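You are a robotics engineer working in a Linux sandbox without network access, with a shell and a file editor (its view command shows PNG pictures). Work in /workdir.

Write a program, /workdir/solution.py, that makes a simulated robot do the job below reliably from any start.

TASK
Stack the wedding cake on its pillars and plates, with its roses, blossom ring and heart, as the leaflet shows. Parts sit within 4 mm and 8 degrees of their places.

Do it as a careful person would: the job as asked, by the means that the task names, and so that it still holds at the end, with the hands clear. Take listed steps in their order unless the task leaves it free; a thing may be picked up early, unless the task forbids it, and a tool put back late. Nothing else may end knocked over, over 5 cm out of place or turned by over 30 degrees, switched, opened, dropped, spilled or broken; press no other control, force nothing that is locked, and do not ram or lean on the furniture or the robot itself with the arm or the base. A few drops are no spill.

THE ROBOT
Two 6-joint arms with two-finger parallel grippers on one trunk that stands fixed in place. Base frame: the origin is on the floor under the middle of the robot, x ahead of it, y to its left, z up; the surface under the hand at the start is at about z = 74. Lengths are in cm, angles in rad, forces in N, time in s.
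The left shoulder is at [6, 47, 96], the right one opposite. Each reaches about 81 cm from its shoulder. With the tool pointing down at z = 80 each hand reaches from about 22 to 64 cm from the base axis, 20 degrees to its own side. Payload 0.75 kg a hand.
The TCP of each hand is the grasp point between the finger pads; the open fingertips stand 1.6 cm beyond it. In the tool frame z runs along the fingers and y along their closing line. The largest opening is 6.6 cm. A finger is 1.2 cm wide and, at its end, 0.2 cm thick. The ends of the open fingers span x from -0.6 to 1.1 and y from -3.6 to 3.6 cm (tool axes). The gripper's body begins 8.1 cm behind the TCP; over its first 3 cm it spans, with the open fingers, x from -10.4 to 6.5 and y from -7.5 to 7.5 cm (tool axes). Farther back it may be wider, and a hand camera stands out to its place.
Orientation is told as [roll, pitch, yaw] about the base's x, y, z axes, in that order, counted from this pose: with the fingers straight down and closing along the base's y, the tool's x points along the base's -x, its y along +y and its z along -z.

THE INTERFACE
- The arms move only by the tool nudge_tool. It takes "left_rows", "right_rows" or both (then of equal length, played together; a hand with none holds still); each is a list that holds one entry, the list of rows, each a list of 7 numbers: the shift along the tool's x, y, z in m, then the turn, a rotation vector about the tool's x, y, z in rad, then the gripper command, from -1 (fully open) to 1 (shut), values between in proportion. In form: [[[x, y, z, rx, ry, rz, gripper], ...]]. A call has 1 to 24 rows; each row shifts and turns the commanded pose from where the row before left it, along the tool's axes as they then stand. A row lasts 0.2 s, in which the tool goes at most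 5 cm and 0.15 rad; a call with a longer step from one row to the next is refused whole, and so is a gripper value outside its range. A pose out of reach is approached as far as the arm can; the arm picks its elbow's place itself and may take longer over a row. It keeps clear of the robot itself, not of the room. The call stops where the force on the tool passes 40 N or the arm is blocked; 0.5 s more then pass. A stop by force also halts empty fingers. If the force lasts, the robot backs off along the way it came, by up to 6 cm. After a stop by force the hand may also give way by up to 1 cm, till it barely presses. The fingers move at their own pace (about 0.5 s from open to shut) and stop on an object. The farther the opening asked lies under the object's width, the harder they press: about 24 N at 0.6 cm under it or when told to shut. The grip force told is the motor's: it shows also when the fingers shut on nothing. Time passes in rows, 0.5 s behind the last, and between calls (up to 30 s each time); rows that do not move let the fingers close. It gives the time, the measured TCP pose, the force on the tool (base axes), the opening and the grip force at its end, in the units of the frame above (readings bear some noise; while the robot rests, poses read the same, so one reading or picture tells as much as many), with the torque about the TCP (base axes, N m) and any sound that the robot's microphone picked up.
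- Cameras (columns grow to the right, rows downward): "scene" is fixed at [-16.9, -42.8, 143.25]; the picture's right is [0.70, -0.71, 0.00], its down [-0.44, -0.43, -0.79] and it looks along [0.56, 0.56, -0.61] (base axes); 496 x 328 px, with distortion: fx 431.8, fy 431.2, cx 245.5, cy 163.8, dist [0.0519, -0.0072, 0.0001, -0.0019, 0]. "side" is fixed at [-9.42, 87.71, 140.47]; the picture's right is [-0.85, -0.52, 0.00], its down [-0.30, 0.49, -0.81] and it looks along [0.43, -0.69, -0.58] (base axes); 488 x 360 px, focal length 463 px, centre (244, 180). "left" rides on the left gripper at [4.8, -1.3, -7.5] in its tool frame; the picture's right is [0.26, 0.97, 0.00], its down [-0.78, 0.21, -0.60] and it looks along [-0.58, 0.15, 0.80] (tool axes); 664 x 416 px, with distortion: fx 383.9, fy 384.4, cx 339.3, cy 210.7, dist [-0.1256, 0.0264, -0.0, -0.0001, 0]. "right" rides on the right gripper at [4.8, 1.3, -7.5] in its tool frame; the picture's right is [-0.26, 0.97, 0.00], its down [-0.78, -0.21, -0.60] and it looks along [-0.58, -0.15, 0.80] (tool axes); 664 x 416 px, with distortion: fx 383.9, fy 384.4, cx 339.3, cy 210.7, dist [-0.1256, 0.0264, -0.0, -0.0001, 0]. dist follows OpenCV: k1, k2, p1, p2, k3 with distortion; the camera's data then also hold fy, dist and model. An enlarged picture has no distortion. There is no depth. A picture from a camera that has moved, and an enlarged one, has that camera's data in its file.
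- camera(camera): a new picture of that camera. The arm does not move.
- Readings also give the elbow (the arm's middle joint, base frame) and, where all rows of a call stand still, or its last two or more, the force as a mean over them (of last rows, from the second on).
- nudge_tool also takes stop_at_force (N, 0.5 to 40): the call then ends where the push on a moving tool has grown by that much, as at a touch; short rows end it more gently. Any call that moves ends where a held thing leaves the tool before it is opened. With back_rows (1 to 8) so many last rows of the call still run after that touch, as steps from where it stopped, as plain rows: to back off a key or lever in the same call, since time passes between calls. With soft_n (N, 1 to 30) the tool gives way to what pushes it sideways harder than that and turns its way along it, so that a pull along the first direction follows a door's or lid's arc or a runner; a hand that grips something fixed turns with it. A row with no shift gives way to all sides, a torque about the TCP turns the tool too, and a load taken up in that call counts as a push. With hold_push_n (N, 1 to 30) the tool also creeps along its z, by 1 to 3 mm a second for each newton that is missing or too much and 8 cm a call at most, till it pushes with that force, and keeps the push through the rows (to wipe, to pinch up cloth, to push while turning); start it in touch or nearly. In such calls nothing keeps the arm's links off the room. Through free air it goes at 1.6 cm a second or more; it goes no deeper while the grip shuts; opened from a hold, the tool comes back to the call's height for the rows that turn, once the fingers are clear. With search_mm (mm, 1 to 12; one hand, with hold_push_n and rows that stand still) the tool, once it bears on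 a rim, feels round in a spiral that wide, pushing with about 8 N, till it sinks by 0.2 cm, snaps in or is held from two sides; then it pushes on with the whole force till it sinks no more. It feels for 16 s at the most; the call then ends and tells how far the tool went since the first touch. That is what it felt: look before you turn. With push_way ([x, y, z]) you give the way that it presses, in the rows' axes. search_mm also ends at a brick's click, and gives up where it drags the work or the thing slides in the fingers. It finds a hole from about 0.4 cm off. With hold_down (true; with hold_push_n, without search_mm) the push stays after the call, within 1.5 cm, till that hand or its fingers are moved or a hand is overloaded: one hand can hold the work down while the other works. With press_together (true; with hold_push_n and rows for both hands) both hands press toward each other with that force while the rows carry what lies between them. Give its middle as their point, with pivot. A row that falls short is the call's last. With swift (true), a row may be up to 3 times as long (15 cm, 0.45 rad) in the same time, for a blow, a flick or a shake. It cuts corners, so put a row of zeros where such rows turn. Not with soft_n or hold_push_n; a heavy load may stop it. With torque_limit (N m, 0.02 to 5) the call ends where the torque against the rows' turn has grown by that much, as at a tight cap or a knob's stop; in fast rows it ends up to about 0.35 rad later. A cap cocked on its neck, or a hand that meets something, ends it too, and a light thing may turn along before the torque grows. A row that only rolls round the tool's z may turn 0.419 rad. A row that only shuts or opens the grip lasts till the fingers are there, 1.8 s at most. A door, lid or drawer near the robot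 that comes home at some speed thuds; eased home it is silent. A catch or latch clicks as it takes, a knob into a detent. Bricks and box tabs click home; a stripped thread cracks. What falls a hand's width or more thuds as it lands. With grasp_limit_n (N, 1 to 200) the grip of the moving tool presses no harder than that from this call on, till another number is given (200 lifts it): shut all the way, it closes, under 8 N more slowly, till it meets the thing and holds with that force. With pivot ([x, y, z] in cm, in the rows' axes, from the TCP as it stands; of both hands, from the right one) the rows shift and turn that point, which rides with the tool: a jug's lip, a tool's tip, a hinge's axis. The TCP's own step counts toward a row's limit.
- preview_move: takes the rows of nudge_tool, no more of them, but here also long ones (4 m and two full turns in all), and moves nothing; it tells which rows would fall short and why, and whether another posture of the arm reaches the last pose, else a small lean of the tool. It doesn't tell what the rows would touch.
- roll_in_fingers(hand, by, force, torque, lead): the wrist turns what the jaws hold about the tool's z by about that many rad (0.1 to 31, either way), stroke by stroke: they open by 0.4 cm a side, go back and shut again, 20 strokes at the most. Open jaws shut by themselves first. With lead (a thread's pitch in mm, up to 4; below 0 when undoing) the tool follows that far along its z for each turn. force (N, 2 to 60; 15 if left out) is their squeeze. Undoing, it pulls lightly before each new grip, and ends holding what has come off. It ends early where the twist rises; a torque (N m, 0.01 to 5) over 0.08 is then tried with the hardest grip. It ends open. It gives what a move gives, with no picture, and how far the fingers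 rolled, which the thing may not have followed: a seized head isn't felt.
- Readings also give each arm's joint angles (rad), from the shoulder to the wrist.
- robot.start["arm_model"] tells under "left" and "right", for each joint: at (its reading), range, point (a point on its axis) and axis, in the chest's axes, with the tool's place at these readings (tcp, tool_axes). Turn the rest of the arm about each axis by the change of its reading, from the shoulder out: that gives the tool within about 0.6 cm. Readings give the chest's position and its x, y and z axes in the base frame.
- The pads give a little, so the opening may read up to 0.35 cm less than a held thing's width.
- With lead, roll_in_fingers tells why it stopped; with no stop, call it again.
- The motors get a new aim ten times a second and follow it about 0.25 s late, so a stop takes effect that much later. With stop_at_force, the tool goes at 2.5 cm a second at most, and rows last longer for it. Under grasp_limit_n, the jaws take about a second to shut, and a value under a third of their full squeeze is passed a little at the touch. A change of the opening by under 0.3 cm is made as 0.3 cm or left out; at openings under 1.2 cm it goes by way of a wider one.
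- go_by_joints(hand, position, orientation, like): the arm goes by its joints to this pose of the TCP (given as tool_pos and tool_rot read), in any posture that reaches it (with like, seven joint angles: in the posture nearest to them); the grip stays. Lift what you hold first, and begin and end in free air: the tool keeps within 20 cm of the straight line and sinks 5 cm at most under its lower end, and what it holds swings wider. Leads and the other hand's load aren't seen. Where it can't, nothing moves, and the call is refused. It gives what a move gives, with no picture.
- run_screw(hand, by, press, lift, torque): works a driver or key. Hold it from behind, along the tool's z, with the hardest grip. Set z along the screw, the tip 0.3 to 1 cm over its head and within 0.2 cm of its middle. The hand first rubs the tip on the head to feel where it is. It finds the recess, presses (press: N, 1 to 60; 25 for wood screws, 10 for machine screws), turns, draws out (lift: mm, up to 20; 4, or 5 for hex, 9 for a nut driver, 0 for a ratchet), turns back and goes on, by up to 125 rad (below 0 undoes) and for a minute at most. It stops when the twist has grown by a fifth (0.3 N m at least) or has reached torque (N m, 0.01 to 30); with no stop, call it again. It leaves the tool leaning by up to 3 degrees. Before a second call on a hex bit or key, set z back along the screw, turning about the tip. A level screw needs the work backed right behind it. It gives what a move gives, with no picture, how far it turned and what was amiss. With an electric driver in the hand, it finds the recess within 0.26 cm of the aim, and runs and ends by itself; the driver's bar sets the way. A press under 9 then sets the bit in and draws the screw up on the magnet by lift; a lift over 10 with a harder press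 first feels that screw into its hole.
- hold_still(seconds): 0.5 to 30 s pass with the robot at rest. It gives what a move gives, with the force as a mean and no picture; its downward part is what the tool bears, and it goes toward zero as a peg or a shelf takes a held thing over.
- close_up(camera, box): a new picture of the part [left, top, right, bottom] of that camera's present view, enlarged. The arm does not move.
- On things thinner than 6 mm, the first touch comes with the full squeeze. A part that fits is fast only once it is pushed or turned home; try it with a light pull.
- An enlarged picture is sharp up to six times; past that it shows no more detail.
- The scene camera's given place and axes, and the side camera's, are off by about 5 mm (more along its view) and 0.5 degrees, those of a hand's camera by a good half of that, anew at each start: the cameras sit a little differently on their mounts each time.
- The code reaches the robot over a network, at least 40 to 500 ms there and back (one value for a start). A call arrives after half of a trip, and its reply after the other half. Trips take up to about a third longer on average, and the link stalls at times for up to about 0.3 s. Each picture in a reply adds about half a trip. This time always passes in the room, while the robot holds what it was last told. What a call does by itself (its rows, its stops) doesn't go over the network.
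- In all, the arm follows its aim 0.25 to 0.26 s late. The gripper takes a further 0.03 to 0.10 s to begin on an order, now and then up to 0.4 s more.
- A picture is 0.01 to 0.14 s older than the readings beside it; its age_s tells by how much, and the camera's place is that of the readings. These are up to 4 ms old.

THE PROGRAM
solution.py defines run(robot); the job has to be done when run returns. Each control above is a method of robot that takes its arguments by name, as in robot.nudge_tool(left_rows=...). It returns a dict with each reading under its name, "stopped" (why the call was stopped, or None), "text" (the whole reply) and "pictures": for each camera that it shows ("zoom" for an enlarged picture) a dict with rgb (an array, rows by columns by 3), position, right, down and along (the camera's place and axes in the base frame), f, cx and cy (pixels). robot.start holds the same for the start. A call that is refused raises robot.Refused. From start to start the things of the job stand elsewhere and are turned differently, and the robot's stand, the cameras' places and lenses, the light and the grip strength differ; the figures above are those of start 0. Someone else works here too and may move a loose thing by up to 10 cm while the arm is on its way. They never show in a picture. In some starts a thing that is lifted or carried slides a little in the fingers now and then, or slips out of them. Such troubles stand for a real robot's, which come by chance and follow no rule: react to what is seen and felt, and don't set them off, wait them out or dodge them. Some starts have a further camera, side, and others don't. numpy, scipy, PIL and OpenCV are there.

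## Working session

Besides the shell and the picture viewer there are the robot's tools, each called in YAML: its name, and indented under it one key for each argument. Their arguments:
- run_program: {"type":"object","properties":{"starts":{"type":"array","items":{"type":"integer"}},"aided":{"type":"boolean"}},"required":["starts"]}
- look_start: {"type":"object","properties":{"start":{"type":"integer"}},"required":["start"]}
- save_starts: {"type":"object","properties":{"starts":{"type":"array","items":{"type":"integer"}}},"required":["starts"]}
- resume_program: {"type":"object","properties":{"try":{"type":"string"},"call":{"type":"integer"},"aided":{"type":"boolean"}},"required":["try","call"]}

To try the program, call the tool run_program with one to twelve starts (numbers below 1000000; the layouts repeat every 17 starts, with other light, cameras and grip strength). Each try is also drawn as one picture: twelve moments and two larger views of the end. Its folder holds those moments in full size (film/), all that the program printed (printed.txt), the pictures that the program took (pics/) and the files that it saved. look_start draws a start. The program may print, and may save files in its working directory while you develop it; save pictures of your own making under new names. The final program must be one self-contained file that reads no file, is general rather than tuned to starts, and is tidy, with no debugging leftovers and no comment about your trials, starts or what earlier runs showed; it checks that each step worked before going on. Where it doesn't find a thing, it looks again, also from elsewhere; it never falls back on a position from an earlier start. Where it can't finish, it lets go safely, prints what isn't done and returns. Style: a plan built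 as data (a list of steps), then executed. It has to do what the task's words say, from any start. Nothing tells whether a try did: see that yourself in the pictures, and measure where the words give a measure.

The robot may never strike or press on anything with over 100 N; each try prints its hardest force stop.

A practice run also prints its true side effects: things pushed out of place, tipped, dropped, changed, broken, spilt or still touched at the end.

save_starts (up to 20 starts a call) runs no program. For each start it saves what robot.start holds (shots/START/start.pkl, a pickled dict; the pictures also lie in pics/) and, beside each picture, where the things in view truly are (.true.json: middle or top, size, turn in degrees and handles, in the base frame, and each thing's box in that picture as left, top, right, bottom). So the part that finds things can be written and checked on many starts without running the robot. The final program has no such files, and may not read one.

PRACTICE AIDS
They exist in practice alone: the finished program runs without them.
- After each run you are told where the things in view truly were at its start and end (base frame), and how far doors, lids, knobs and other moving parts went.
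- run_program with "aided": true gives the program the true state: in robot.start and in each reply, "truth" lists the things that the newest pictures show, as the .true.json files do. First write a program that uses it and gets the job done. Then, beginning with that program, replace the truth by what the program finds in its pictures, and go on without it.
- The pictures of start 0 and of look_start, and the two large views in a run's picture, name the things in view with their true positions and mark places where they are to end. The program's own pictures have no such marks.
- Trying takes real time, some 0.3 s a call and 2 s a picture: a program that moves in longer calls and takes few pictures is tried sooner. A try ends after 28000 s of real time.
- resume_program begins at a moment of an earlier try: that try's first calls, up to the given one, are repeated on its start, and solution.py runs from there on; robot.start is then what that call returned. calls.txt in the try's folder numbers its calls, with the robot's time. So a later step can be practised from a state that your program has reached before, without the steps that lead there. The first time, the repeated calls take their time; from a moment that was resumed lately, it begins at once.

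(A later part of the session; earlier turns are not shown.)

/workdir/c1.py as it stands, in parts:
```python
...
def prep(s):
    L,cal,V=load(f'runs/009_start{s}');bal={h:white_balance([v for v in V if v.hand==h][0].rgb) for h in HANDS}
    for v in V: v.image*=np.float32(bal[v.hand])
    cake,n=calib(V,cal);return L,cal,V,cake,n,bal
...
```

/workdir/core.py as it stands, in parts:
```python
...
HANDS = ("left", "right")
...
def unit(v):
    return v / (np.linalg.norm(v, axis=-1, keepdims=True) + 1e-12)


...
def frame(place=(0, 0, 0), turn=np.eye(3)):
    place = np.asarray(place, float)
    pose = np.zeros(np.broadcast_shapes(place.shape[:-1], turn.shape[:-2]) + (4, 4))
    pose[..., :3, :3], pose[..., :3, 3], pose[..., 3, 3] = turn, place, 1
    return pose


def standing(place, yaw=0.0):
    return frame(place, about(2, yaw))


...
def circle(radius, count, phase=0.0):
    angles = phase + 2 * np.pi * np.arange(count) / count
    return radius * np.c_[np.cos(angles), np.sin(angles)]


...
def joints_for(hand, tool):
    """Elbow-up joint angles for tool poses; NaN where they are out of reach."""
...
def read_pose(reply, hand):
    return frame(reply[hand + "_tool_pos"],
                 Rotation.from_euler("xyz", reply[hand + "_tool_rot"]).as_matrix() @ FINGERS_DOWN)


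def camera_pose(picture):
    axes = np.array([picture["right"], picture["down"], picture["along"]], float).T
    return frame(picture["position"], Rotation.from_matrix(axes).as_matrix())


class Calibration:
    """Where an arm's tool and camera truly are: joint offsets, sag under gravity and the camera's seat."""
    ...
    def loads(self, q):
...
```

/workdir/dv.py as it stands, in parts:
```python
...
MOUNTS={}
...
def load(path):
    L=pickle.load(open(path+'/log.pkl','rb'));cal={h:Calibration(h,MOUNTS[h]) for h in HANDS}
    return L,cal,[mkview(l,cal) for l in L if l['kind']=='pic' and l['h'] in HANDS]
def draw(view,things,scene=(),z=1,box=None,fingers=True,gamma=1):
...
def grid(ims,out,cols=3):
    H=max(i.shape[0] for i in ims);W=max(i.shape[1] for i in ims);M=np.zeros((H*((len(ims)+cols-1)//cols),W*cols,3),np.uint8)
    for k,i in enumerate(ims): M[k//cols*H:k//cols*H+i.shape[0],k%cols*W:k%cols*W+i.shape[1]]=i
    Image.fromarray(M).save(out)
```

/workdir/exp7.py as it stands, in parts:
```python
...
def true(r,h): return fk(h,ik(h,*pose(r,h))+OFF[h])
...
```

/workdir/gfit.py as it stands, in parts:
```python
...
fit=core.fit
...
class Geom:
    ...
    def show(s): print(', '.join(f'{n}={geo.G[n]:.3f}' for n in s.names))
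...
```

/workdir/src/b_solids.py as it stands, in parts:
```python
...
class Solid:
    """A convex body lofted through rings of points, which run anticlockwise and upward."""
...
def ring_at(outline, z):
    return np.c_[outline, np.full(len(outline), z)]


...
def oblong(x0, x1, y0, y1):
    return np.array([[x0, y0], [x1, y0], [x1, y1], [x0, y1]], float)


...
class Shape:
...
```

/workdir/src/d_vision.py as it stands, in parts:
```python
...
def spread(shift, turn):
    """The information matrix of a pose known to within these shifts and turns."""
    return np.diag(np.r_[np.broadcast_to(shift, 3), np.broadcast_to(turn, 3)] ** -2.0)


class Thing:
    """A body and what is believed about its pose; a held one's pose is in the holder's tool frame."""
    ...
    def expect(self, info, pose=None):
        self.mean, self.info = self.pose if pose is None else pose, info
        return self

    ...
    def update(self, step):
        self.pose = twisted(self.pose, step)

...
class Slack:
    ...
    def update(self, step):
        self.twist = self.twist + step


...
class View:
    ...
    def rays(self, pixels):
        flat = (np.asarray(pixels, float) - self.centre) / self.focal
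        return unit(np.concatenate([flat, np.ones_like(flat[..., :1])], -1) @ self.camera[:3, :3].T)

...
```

View /workdir/start0/pics/000_scene.png

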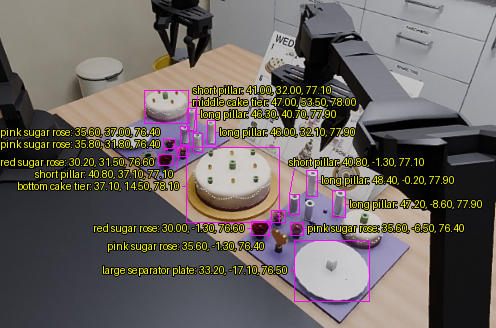

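View /workdir/view/a.png

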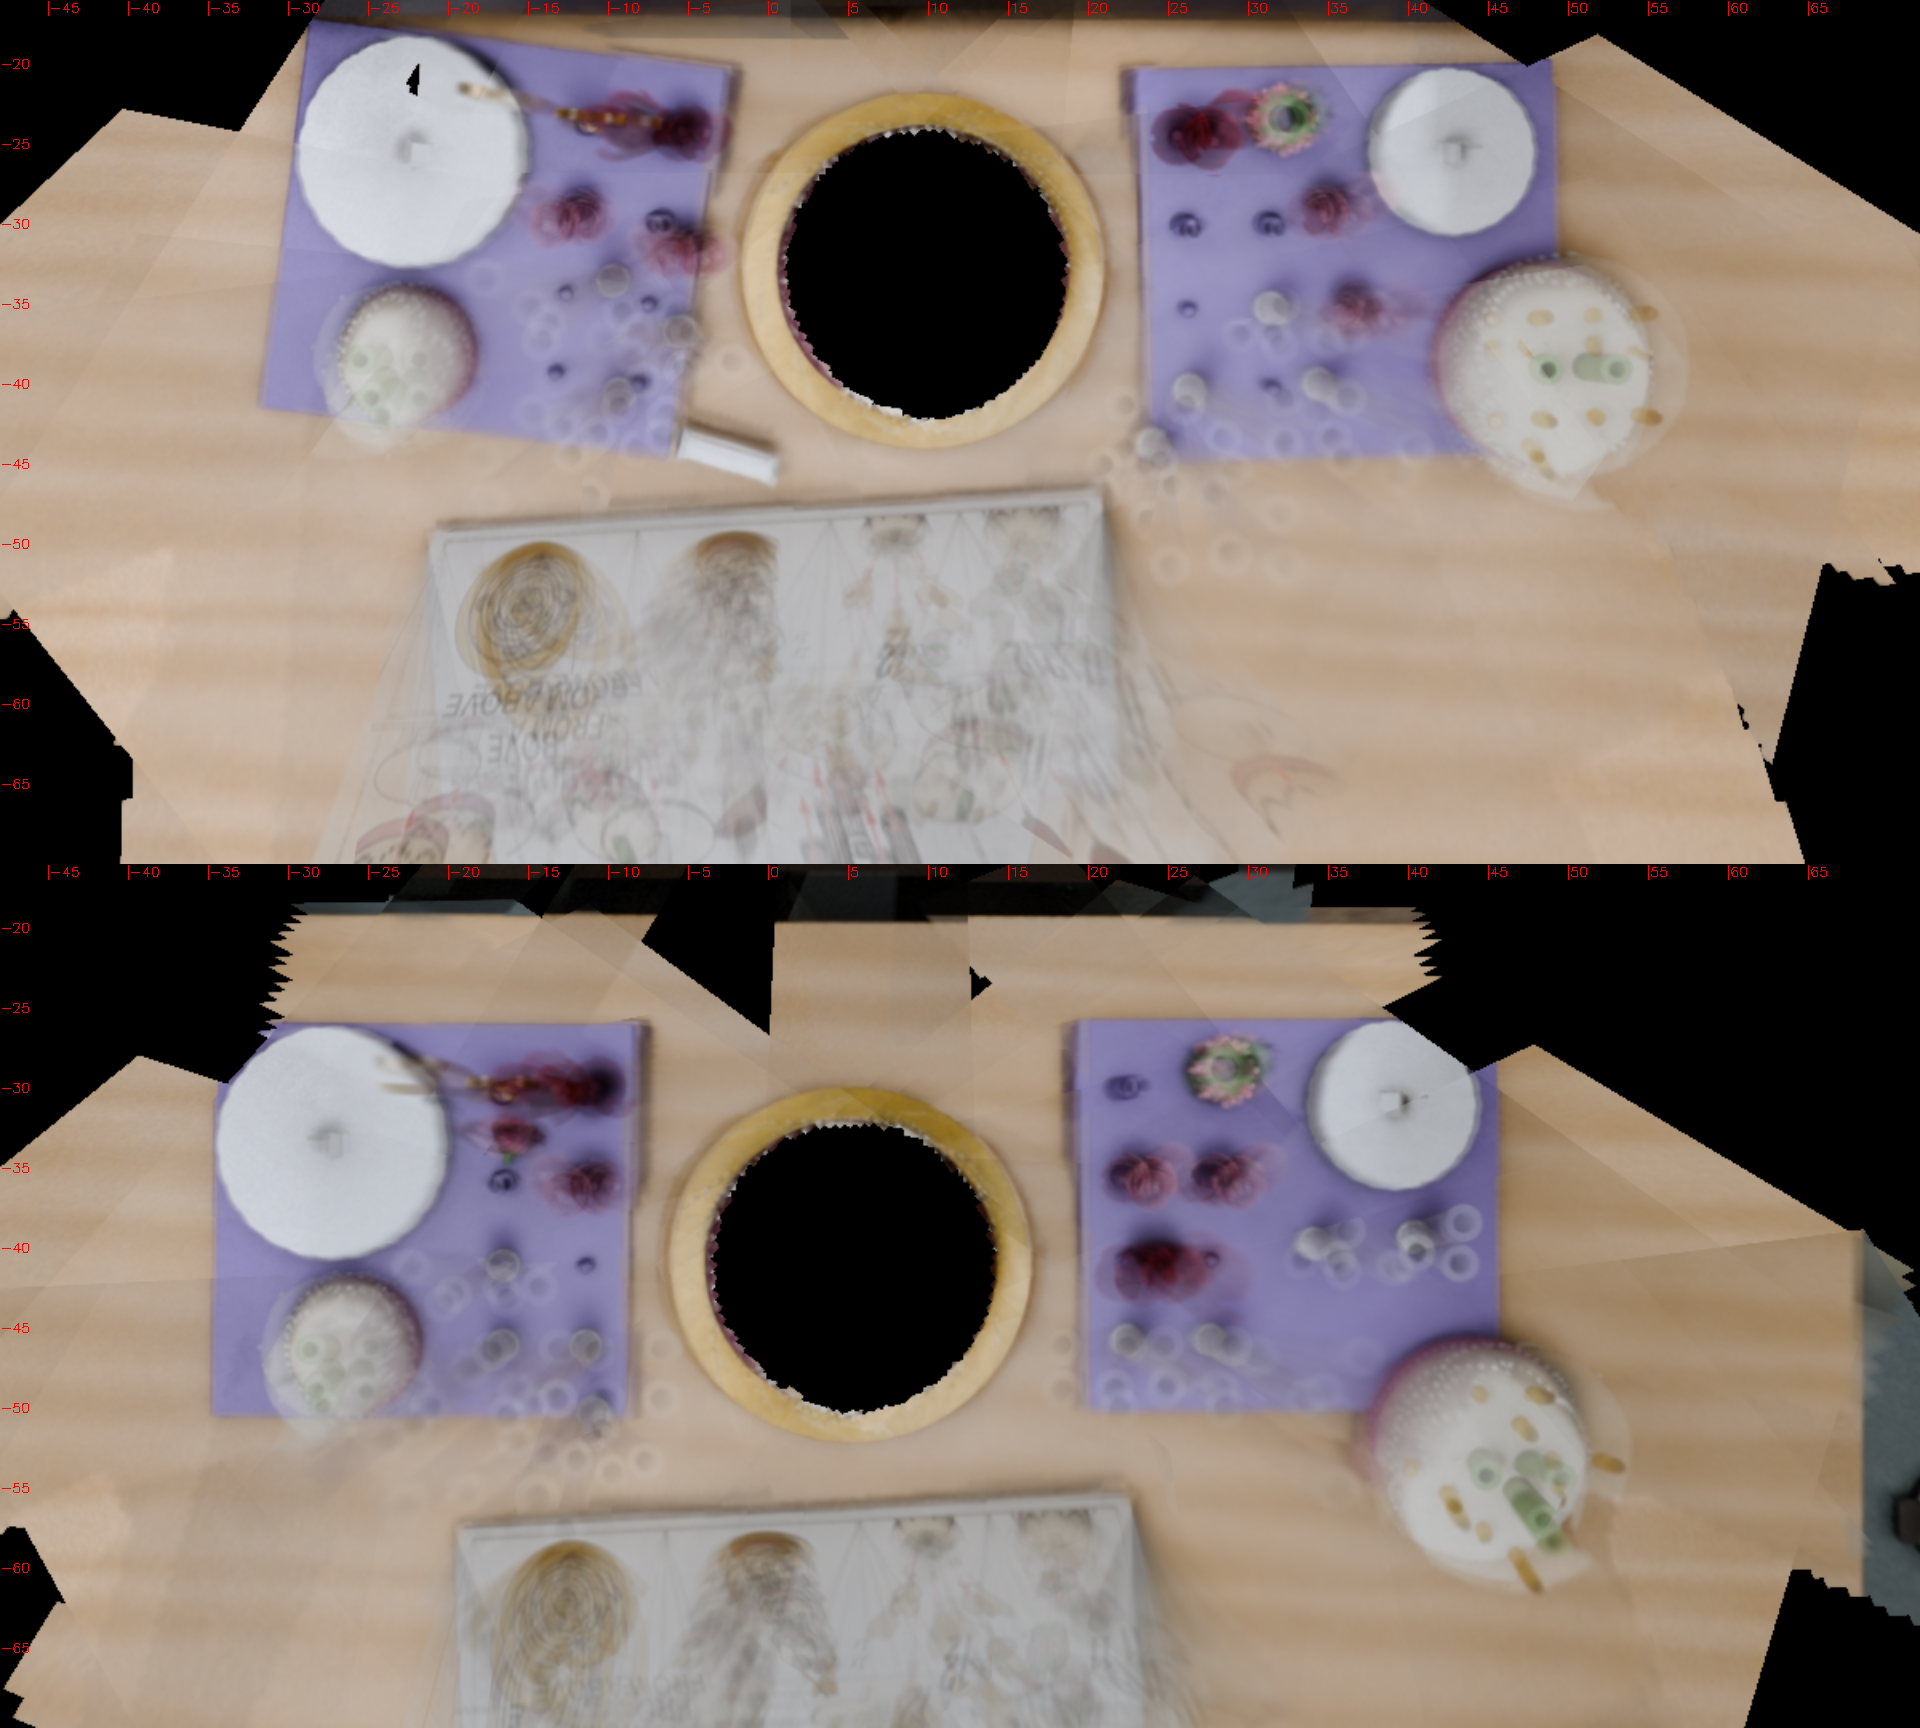

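```bash
cd /workdir; cat plot.py mont.py; cat solution.py | tail -40; python - <<'E'
import json,glob
for s in range(17):
    T={}
    for f in glob.glob(f'shots/{s}/pics/*.true.json'):
        d=json.load(open(f))
        d=d if isinstance(d,list) else d.get('things',d)
        for t in d: T[t['name']]=t
    if s==0:
        for t in T.values(): print(t)
    print(s,len(T))
E
```

```text
import numpy as np,cv2
def plot(series,w=330,h=300,title=''):
    im=np.full((h,w,3),255,np.uint8)
    X=np.concatenate([s[0] for s in series]);Y=np.concatenate([s[1] for s in series])
    x0,x1,y0,y1=X.min(),X.max(),Y.min(),Y.max()
    for k,(x,y) in enumerate(series):
        P=np.c_[10+(x-x0)/(x1-x0+1e-9)*(w-20),h-10-(y-y0)/(y1-y0+1e-9)*(h-35)].astype(np.int32)
        c=[(200,0,0),(0,0,200),(0,150,0),(150,0,150)][k%4]
        cv2.polylines(im,[P],False,c,1,cv2.LINE_AA)
        for p in P: cv2.circle(im,tuple(map(int,p)),2,c,-1)
    cv2.putText(im,f'{title} x{x0:.2f}..{x1:.2f} y{y0:.2f}..{y1:.2f}',(3,14),0,0.42,(0,0,0),1,cv2.LINE_AA)
    return im
import sys
from PIL import Image
def mont(files,out,cols=2,scale=1.0):
    ims=[Image.open(f).convert('RGB') if isinstance(f,str) else f for f in files]
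    ims=[i.resize((int(i.width*scale),int(i.height*scale)),Image.LANCZOS) for i in ims]
    W=max(i.width for i in ims);H=max(i.height for i in ims)
    M=Image.new('RGB',(W*cols,H*((len(ims)+cols-1)//cols)))
    for k,i in enumerate(ims): M.paste(i,(k%cols*W,k//cols*H))
    M.save(out)
if __name__=='__main__':
    mont(sys.argv[4:],sys.argv[1],int(sys.argv[2]),float(sys.argv[3]))
        if R is None: R=s.cmd[h][1]
        if g is not None: s.g[h]=g
        rows=rows_to(*s.cmd[h],p,R,s.g[h],step,rstep)
        while rows:
            s.r=s.robot.nudge_tool(**{h+'_rows':[rows[:24]]},**kw); rows=rows[24:]
        s.cmd[h]=(p,R)
        m,Rm=pose(s.r,h)
        s.log.append(dict(kind='go',h=h,cmd=(p,R),r=s.r))
        s.say(h)
        return s.r
    def say(s,h):
        p,R=s.cmd[h];m,Rm=pose(s.r,h)
        print(h,'cmd',p.round(2),'err',(m-p).round(2),'rot err',np.degrees(Rot.from_matrix(Rm@R.T).as_rotvec()).round(2),'F',s.r[h+'_force'],'w',s.r[h+'_gripper_width'],s.r['stopped'],'t',s.r['t'])
    def pic(s,cam,box=None,name=None):
        r=s.robot.close_up(camera=cam,box=[int(b) for b in box]) if box is not None else s.robot.camera(camera=cam)
        p=r['pictures']['zoom' if box is not None else cam]
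        s.log.append(dict(kind='pic',h=cam,pic=p,r=s.r,name=name,box=box,truth=r.get('truth')))
        if name: Image.fromarray(p['rgb']).save(name+'.png')
        return p
    def save(s): pickle.dump(s.log,open('log.pkl','wb'))
class Q(Arms):
    def say(s,h): pass
def run(robot):
    A=Q(robot);out=[]
    for h,p,R in (('left',[38,14,90],toolR(-0.8,0.4)),('right',[38,12,88],toolR(1.05,0.7))):
        if h=='right': A.go('left',[32,40,102],toolR(0,0.1))
        A.go(h,np.array(p)+[0,0,10],R);A.go(h,p,R)
        q0=ik(h,*A.cmd[h]);amp=np.radians([0.6,1.7,1.2,1.0,1.0,1.0])
        seq=np.r_[np.linspace(0,1,9),np.linspace(1,-1,17)[1:],np.linspace(-1,1,17)[1:],np.linspace(1,-1,9)[1:],np.linspace(-1,1,5)[1:],0,0,0,0]
        for a in seq:
            A.go(h,*fk(h,q0+a*amp*[1,1,-1,1,1,1]))
            out.append((h,A.r['t'],ik(h,*A.cmd[h])-q0,ik(h,*pose(A.r,h))-q0,A.r[h+'_force']))
        for k in range(3):
            for sg in (1,-1):
                A.go(h,*fk(h,q0+sg*amp*[1,1,-1,1,1,1]))
                for i in range(3):
                    out.append((h,A.r['t'],ik(h,*A.cmd[h])-q0,ik(h,*pose(A.r,h))-q0,A.r[h+'_force']))
                    A.r=robot.hold_still(seconds=1+2*i)
        A.go(h,np.array(p)+[0,0,10],R)
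    pickle.dump(out,open('fr.pkl','wb'))
{'name': 'bottom cake tier', 'centre': [37.1, 14.5, 78.1], 'size': [22.4, 22.4, 8.3], 'yaw': -87.0, 'tilt': 0, 'foot_top_z': [74.0, 82.3], 'box': [40, -22, 308, 121]}
{'name': 'pink sugar rose', 'centre': [35.6, -6.5, 76.4], 'size': [3.0, 2.8, 3.1], 'yaw': -90.0, 'tilt': 0, 'foot_top_z': [74.8, 78.0]}
{'name': 'red sugar rose', 'centre': [30.0, -1.3, 76.6], 'size': [3.6, 3.4, 3.6], 'yaw': -90.0, 'tilt': 0, 'foot_top_z': [74.8, 78.4]}
{'name': 'long pillar', 'centre': [47.2, -8.6, 77.9], 'size': [1.8, 1.8, 6.2], 'yaw': 80.0, 'tilt': 0, 'foot_top_z': [74.8, 81.0]}
{'name': 'large separator plate', 'centre': [33.2, -17.1, 76.5], 'size': [14.4, 14.4, 3.4], 'yaw': -90.0, 'tilt': 0, 'foot_top_z': [74.8, 78.2]}
{'name': 'middle cake tier', 'centre': [47.0, 53.5, 78.0], 'size': [12.4, 12.4, 6.4], 'yaw': -52.0, 'tilt': 0, 'foot_top_z': [74.8, 81.2], 'box': [469, 133, 588, 234]}
{'name': 'short pillar', 'centre': [40.8, 37.1, 77.1], 'size': [1.8, 1.8, 4.6], 'yaw': -88.0, 'tilt': 0, 'foot_top_z': [74.8, 79.4], 'box': [398, 87, 428, 124]}
0 7
1 7
2 7
3 7
4 7
5 7
6 7
7 7
8 7
9 7
10 7
11 7
12 7
13 7
14 7
15 7
16 7
```

```bash
cd /workdir; cat > t5.py <<'E'
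from dv import *
for s in range(17):
    S=pickle.load(open(f'shots/{s}/start.pkl','rb'))
    import json
    T=json.load(open(f'shots/{s}/pics/000_scene.true.json'));T=T if isinstance(T,list) else T['things']
    c=[t for t in T if t['name'].startswith('bottom')][0]['centre']
    print(s,c[:2],'dR %.0f dL %.0f'%(np.hypot(c[0]-6,c[1]+47),np.hypot(c[0]-6,c[1]-47)),S['left_tool_pos'],S['left_tool_rot'],S['right_tool_pos'],S['right_tool_rot'])
for s in(0,1,2,3,4,5,9,10,11):
    L=pickle.load(open(f'runs/009_start{s}/log.pkl','rb'))
    for h in HANDS:
        cal=Calibration(h,MOUNTS[h]);prev=joints_for(h,read_pose(L[0]['r'],h));D=[]
        for l in L:
            if l['kind']=='go' and l['h']==h:
                c=joints_for(h,frame(*l['cmd']));q=joints_for(h,read_pose(l['r'],h));tau=np.r_[0,cal.loads(q).sum(1)[1:]]
                D.append((np.degrees(c-q),np.sign(q-prev)*(abs(q-prev)>0.03),tau));prev=q
        o,sg,tau=map(np.array,zip(*D));out=[]
        for j in range(6):
            ok=sg[:,j]!=0;A=np.c_[sg[ok,j],np.ones(ok.sum())];x=np.linalg.lstsq(A,o[ok,j],rcond=None)[0]
            out.append('%.2f %+.2f (%.2f)'%(*x,np.std(o[ok,j]-A@x)))
        print(s,h[0],' | '.join(out))
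E
python t5.py
```

```text
0 [37.1, 14.5] dR 69 dL 45 [35.54, 27.62, 104.76] [0.007, 0.007, -0.002] [34.51, -7.77, 101.7] [-0.01, 0.007, 0.002]
1 [38.0, 15.0] dR 70 dL 45 [35.98, 21.28, 101.67] [0.007, 0.009, -0.002] [34.06, -9.53, 97.58] [-0.011, 0.007, 0.0]
2 [36.7, 5.1] dR 60 dL 52 [33.18, 12.53, 104.97] [0.011, 0.007, -0.002] [36.78, -19.94, 101.78] [-0.009, 0.009, 0.0]
3 [34.7, 10.6] dR 64 dL 46 [32.79, 13.43, 102.2] [0.009, 0.005, -0.002] [26.02, -12.81, 109.33] [-0.011, 0.005, 0.002]
4 [33.0, 10.0] dR 63 dL 46 [30.83, 17.48, 108.5] [0.009, 0.007, 0.0] [34.41, -8.27, 102.68] [-0.01, 0.008, 0.002]
5 [33.0, 10.0] dR 63 dL 46 [32.95, 13.0, 101.77] [0.009, 0.007, -0.002] [33.37, -11.73, 103.38] [-0.009, 0.009, 0.0]
6 [31.3, 10.5] dR 63 dL 44 [32.52, 14.1, 104.79] [0.01, 0.005, -0.002] [33.75, -10.55, 97.59] [-0.009, 0.009, 0.002]
7 [34.3, 5.0] dR 59 dL 51 [34.24, 9.0, 102.25] [0.01, 0.007, -0.002] [45.51, -30.05, 100.22] [-0.002, 0.012, 0.0]
8 [43.0, 0.0] dR 60 dL 60 [35.07, 4.85, 101.28] [0.011, 0.007, -0.002] [38.31, -29.91, 109.8] [-0.005, 0.009, 0.002]
9 [38.0, 15.0] dR 70 dL 45 [31.06, 17.02, 105.98] [0.007, 0.007, -0.002] [34.69, -6.92, 97.5] [-0.012, 0.007, 0.002]
10 [40.6, 5.2] dR 63 dL 54 [33.49, 11.59, 100.3] [0.01, 0.007, -0.002] [37.65, -18.18, 101.31] [-0.007, 0.007, 0.002]
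11 [46.4, 5.6] dR 66 dL 58 [33.24, 12.36, 105.27] [0.011, 0.009, 0.0] [36.23, -20.93, 101.48] [-0.009, 0.009, 0.0]
12 [33.0, 20.0] dR 72 dL 38 [34.73, 34.47, 101.81] [0.002, 0.011, 0.0] [35.39, 1.01, 97.36] [-0.014, 0.009, 0.0]
13 [38.0, 5.0] dR 61 dL 53 [28.06, 7.43, 106.88] [0.012, 0.005, -0.002] [32.92, -13.08, 103.96] [-0.007, 0.007, 0.002]
14 [44.1, 9.9] dR 68 dL 53 [33.24, 12.27, 105.15] [0.009, 0.009, -0.002] [33.07, -12.69, 103.69] [-0.011, 0.009, 0.0]
15 [34.8, 4.9] dR 59 dL 51 [32.79, 13.41, 99.86] [0.01, 0.009, 0.0] [35.88, -21.48, 105.13] [-0.009, 0.007, 0.0]
16 [38.7, 9.0] dR 65 dL 50 [30.97, 17.23, 108.91] [0.007, 0.007, 0.0] [39.39, -13.99, 97.53] [-0.011, 0.008, 0.0]
0 l 0.19 +0.04 (0.18) | 0.86 -0.17 (0.31) | 0.55 -0.12 (0.27) | 0.14 -0.02 (0.49) | 0.40 -0.05 (0.24) | 0.36 +0.05 (0.40)
0 r 0.09 +0.09 (0.17) | 1.04 -0.43 (0.37) | 0.35 +0.02 (0.40) | 0.11 +0.16 (0.37) | 0.19 +0.01 (0.34) | 0.23 +0.19 (0.21)
1 l 0.13 +0.12 (0.13) | 0.81 -0.11 (0.22) | 0.50 -0.09 (0.23) | 0.14 -0.16 (0.35) | 0.32 -0.08 (0.30) | 0.34 +0.13 (0.26)
1 r 0.11 +0.02 (0.15) | 0.98 -0.46 (0.58) | 0.39 +0.09 (0.52) | 0.19 +0.11 (0.34) | 0.20 -0.07 (0.36) | 0.28 +0.08 (0.24)
2 l 0.08 +0.12 (0.23) | 0.95 -0.07 (0.24) | 0.56 -0.25 (0.22) | -0.01 -0.24 (0.41) | 0.35 +0.04 (0.20) | 0.29 +0.07 (0.35)
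2 r 0.13 -0.04 (0.10) | 0.90 -0.47 (0.34) | 0.43 +0.08 (0.29) | 0.07 +0.31 (0.36) | 0.21 -0.04 (0.18) | 0.32 +0.01 (0.16)
3 l 0.16 +0.18 (0.34) | 0.82 -0.14 (0.22) | 0.55 -0.02 (0.18) | 0.07 -0.27 (0.45) | 0.46 -0.08 (0.18) | 0.40 +0.30 (0.42)
3 r 0.03 +0.02 (0.16) | 0.97 -0.60 (0.42) | 0.40 +0.12 (0.31) | 0.11 -0.04 (0.27) | 0.10 -0.11 (0.29) | 0.24 +0.00 (0.30)
4 l 0.14 +0.11 (0.21) | 0.90 -0.21 (0.26) | 0.60 -0.06 (0.19) | 0.08 -0.20 (0.46) | 0.46 -0.01 (0.24) | 0.37 +0.12 (0.34)
4 r 0.13 +0.03 (0.13) | 0.87 -0.27 (0.34) | 0.39 -0.02 (0.29) | 0.16 +0.11 (0.32) | 0.31 -0.01 (0.23) | 0.32 -0.06 (0.16)
5 l 0.17 +0.11 (0.24) | 0.85 -0.13 (0.28) | 0.62 -0.08 (0.21) | 0.06 -0.34 (0.43) | 0.32 +0.02 (0.31) | 0.29 +0.15 (0.32)
5 r 0.14 +0.07 (0.16) | 1.12 -0.40 (0.45) | 0.48 -0.01 (0.50) | 0.10 +0.23 (0.42) | 0.28 -0.00 (0.25) | 0.41 +0.05 (0.37)
9 l 0.15 +0.16 (0.20) | 0.91 -0.30 (0.18) | 0.53 -0.01 (0.15) | 0.05 -0.34 (0.30) | 0.33 -0.08 (0.17) | 0.29 +0.30 (0.31)
9 r 0.17 +0.07 (0.13) | 0.96 -0.39 (0.50) | 0.47 +0.18 (0.44) | 0.10 +0.02 (0.27) | 0.15 -0.24 (0.32) | 0.30 +0.08 (0.18)
10 l 0.13 +0.08 (0.12) | 0.87 -0.27 (0.28) | 0.30 +0.00 (0.32) | 0.04 -0.32 (0.31) | 0.29 -0.12 (0.29) | 0.38 +0.16 (0.23)
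10 r 0.25 -0.02 (0.12) | 0.76 -0.76 (0.40) | 0.10 +0.67 (0.45) | 0.27 +0.22 (0.37) | 0.12 -0.41 (0.31) | 0.42 -0.01 (0.29)
11 l 0.15 +0.15 (0.19) | 0.88 -0.45 (0.34) | 0.40 +0.16 (0.44) | 0.01 -0.35 (0.33) | 0.26 -0.09 (0.30) | 0.30 +0.22 (0.34)
11 r 0.15 +0.04 (0.20) | 1.07 -0.75 (0.31) | 0.53 +0.30 (0.50) | 0.14 +0.15 (0.31) | 0.34 -0.20 (0.44) | 0.23 +0.07 (0.27)
```

```bash
cd /workdir; python - <<'E'
from dv import *
import glob,os
ims=[]
for s in (0,4,8,12):
    S=pickle.load(open(f'shots/{s}/start.pkl','rb'))
    if 'side' in S['pictures']: ims.append(cv2.resize(S['pictures']['side']['rgb'],None,fx=1.3,fy=1.3))
L,cal,V=load('runs/009_start4')
ims=ims[:2]+[V[k].rgb for k in (1,3,5,14)]
grid(ims,'view/a.png',3)
E
```

```text
(no output)
```

View /workdir/view/a.png

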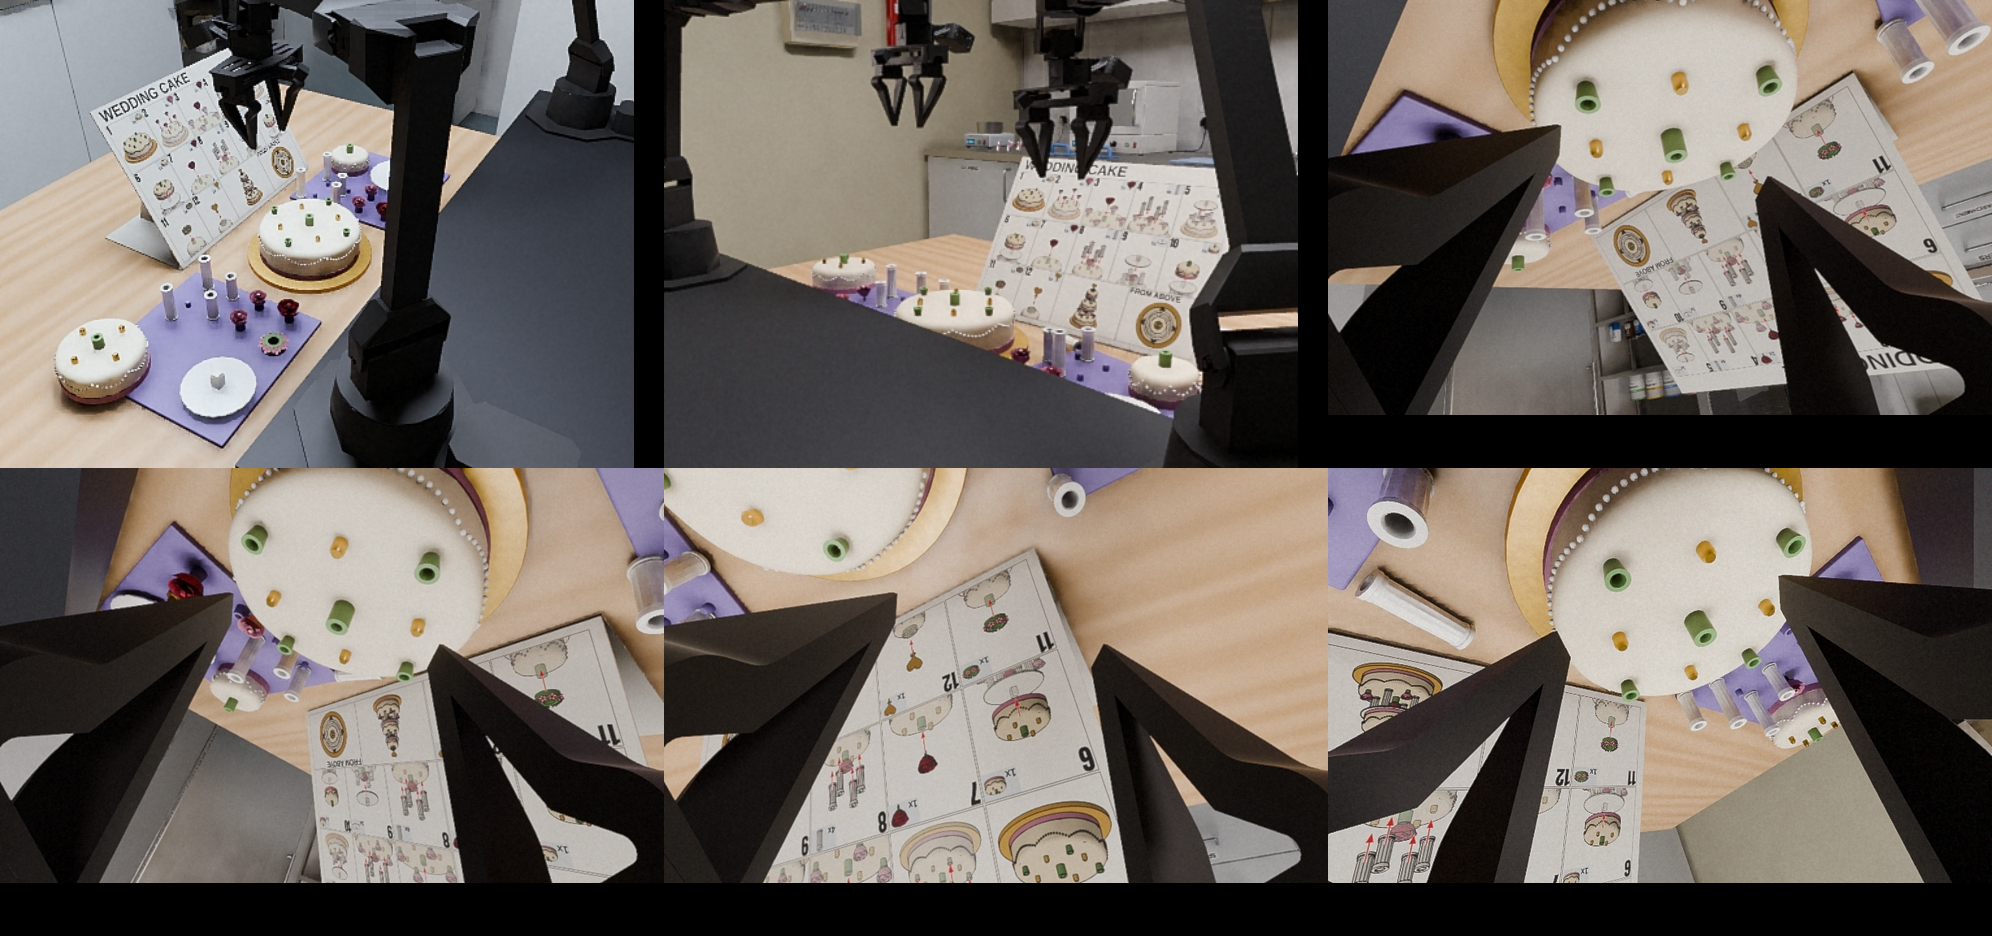

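```bash
cd /workdir; cat > t6.py <<'E'
from c1 import *
L,cal,V,cake,n,bal=prep(4)
def drop(v,px,z=74):
    r=v.rays(np.array(px,float));return v.eye+r*(z-v.eye[2])/r[2]
a,b=drop(V[1],(262,236)),drop(V[1],(525,72));print(a,b,drop(V[3],(308,242)),drop(V[3],(603,147)),drop(V[5],(370,79)),np.linalg.norm(a-b))
e=unit(b-a);r=V[1].rays(np.array((352,392.)));t=V[1].eye+r*((a-V[1].eye)@e)/(r@e);print(t,t-a,np.linalg.norm(t-a),np.degrees(np.arccos(unit(t-a)[2])))
old=geo.shapes
def shapes(g):
    S=old(g);c,s=np.cos(g['l_lean']),np.sin(g['l_lean']);w=g['l_w'];H=g['l_h']
    S['leaflet']=Shape([Solid([ring_at(oblong(0,0.3,-w,w),0.1),ring_at(oblong(H*s,H*s+0.3,-w,w),0.1+H*c)],'white',step=1.0)])
    return S
geo.shapes=shapes;geo.G.update(l_lean=np.arccos(unit(t-a)[2]),l_w=21,l_h=np.linalg.norm(t-a),trayL_x=12.2,trayL_y=13.1,trayR_x=12.2,trayR_y=13.1)
g=Geom(['l_lean','l_w','l_h','trayL_x','trayL_y','trayR_x','trayR_y'],0.3)
lf=Thing('leaflet',standing((a+b)/2,np.arctan2(-e[0],e[1]))).expect(spread([1,1,.01],[.001,.001,.05]))
tl=Thing('trayL',standing([32.4,36.3,74],0.02)).expect(spread([1,1,.01],[.001,.001,.05]));tr=Thing('trayR',standing([30.9,-16.9,74],-0.12)).expect(spread([1,1,.01],[.001,.001,.05]))
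for k in range(2):
    fit(V,[cake,lf,tl,tr],loose=[cake,lf,tl,tr,g],calibrate=True,reach=(1,0.6,0.4,0.3,0.2,0.12));g.show();print([(round(t.score,2),t.place) for t in (cake,lf,tl,tr)])
grid([draw(V[k],[cake,lf,tl,tr]) for k in (1,3,6,8,18,20)],'view/a.png',3)
E
python t6.py
```

```text
[ 50.45 -22.37  74.  ] [47.83 20.81 74.  ] [ 49.97 -21.22  74.  ] [47.7  20.86 74.  ] [47.27 20.81 74.  ] 43.25107689190589
[ 65.48 -21.45 100.56] [15.03  0.91 26.56] 30.532134047349356 29.54191200472994
l_lean=0.526, l_w=20.753, l_h=30.402, trayL_x=12.468, trayL_y=12.939, trayR_x=12.411, trayR_y=12.947
[(np.float64(0.63), array([32.58,  9.8 , 73.98])), (np.float64(0.79), array([48.36, -0.48, 74.04])), (np.float64(0.48), array([31.93, 36.79, 73.99])), (np.float64(0.42), array([ 30.66, -17.5 ,  73.99]))]
l_lean=0.525, l_w=20.736, l_h=30.316, trayL_x=12.505, trayL_y=12.961, trayR_x=12.372, trayR_y=12.903
[(np.float64(0.63), array([32.56,  9.89, 73.96])), (np.float64(0.79), array([48.3 , -0.39, 74.04])), (np.float64(0.48), array([31.89, 36.89, 73.99])), (np.float64(0.4), array([ 30.64, -17.45,  74.  ]))]
```

View /workdir/view/a.png

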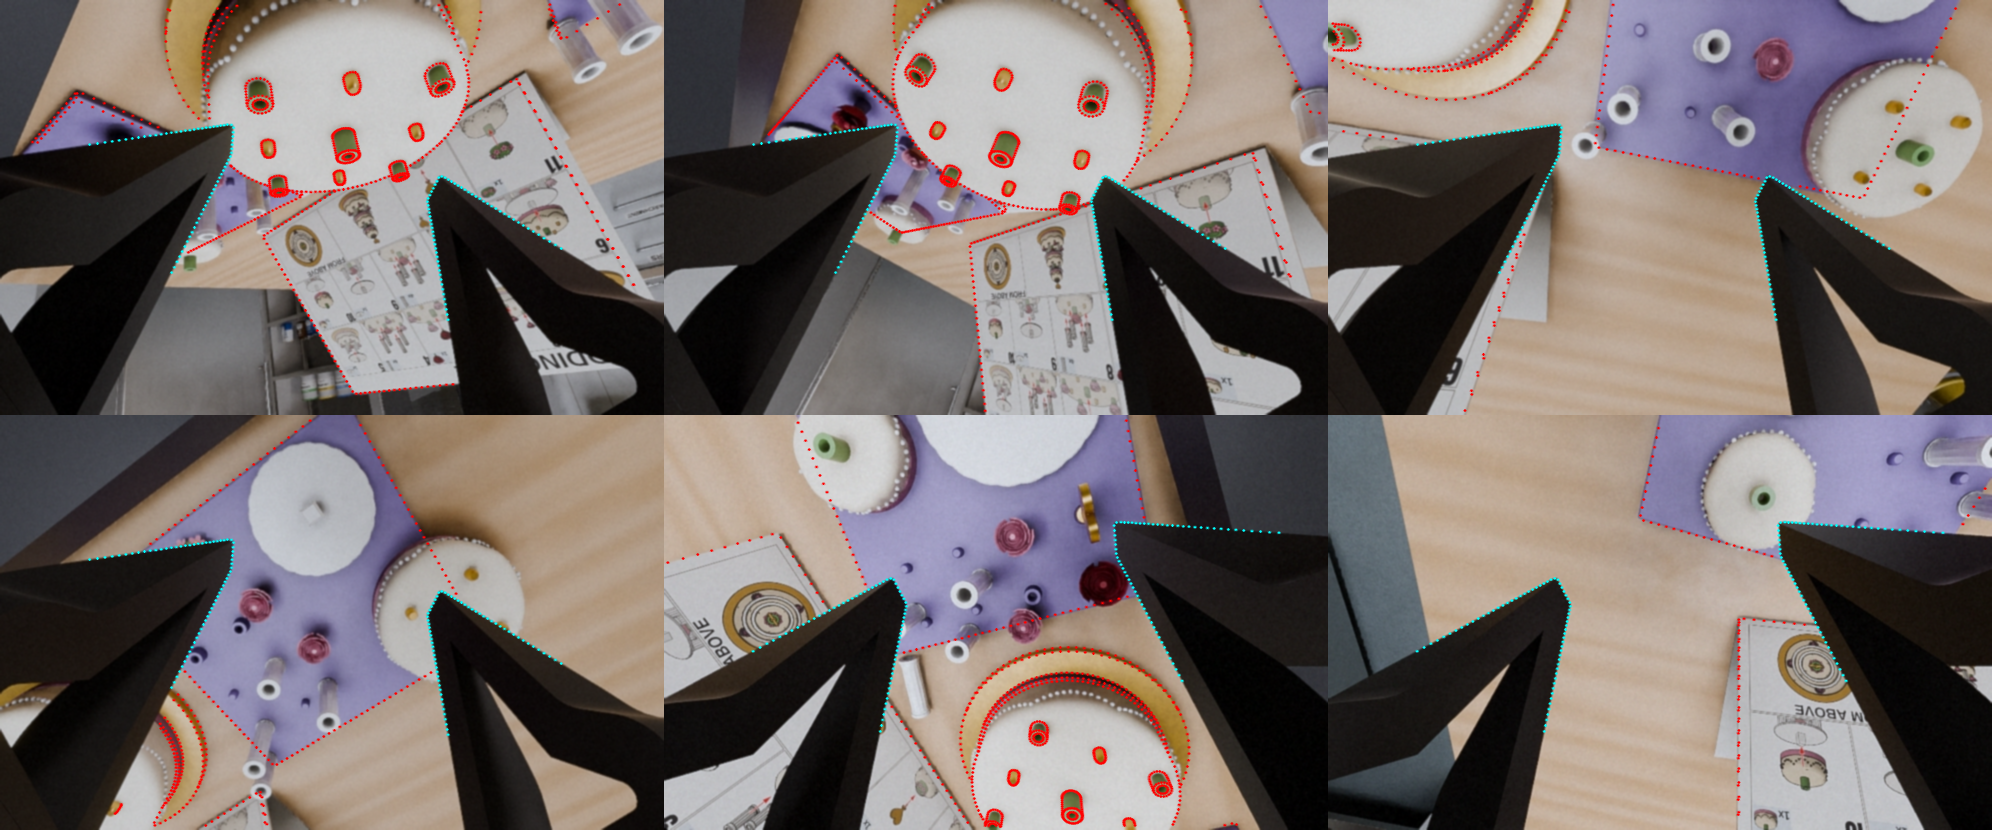

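```bash
cd /workdir; python - <<'E'
from dv import *
rows=[]
for s,pts,off in ((0,[(245,462),(400,265),(540,95)],0),(4,[(700,280),(900,343),(1170,424)],664)):
    S=pickle.load(open(f'shots/{s}/start.pkl','rb'));p=S['pictures']['side'];print(p['position'],{k:v for k,v in p.items() if k not in('rgb',)})
    for u,v in pts:
        r=camera_pose(p)[:3,:3]@np.array([((u-off)/1.3-p['cx'])/p['f'],(v/1.3-p['cy'])/p['f'],1]);e=np.array(p['position'])
        for z in (74,78,80,82,84): print((e+r*(z-e[2])/r[2])[:2],end=' ')
        print()
E
```

```text
[ -9.42  87.71 140.47] {'position': array([ -9.42,  87.71, 140.47]), 'right': array([-0.85, -0.52,  0.  ]), 'down': array([-0.3 ,  0.49, -0.81]), 'along': array([ 0.43, -0.69, -0.58]), 'f': 463.0, 'cx': 244.0, 'cy': 180.0, 'age_s': 0.029}
[21.56 54.44] [19.7  56.45] [18.76 57.45] [17.83 58.45] [16.9  59.45] 
[22.01  8.46] [20.12 13.23] [19.18 15.62] [18.23 18.  ] [17.28 20.38] 
[ 21.4  -82.53] [ 19.54 -72.29] [ 18.62 -67.17] [ 17.69 -62.04] [ 16.76 -56.92] 
[-30.08 -58.27 109.54] {'position': array([-30.08, -58.27, 109.54]), 'right': array([ 0.7 , -0.71,  0.  ]), 'down': array([-0.14, -0.14, -0.98]), 'along': array([ 0.7 ,  0.69, -0.2 ]), 'f': 494.5, 'cx': 244.0, 'cy': 180.0, 'age_s': 0.092}
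[19.79 72.61] [14.18 57.88] [11.37 50.51] [ 8.57 43.15] [ 5.76 35.78] 
[26.66 15.34] [20.27  7.05] [17.08  2.91] [13.88 -1.23] [10.69 -5.37] 
[ 32.54 -26.24] [ 25.49 -29.84] [ 21.97 -31.65] [ 18.44 -33.45] [ 14.92 -35.25] 
```

```bash
cd /workdir; python - <<'E'
from dv import *
ims=[]
for s in range(17):
    S=pickle.load(open(f'shots/{s}/start.pkl','rb'))
    if 'side' in S['pictures']:
        p=S['pictures']['side'];im=(255*(p['rgb']/255)**0.6).astype(np.uint8).copy();print(s,p['position'])
        C=camera_pose(p)
        for (x,z),col in (((21.5,74),(255,0,0)),((19.7,78),(0,255,0)),((17.8,82),(0,0,255))):
            P=np.array([[x,y,z] for y in range(-70,71,4)]);l=(P-C[:3,3])@C[:3,:3];l=l[l[:,2]>5];uv=l[:,:2]/l[:,2:]*p['f']+[p['cx'],p['cy']]
            for u in uv: cv2.circle(im,tuple(int(a) for a in u),1,col,-1)
        ims.append(im)
grid(ims[:8],'view/a.png',4)
E
```

```text
0 [ -9.42  87.71 140.47]
1 [ 79.3  -41.71 141.67]
2 [  3.26  75.1  140.75]
3 [-10.62  80.58 193.37]
4 [-30.08 -58.27 109.54]
5 [ 87.26  43.4  150.25]
6 [ 71.64  37.45 167.77]
7 [-63.29 -77.84 206.81]
8 [  8.86 -97.54 165.53]
9 [-19.96 -41.8  138.57]
10 [  4.34 -11.57 178.56]
11 [100.22 -13.98 160.75]
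12 [-31.7  -67.22 157.91]
13 [ 19.24 -69.34 139.46]
14 [ 46.95  90.01 138.4 ]
15 [-22.7   52.98 151.02]
16 [ 13.07  78.19 155.45]
```

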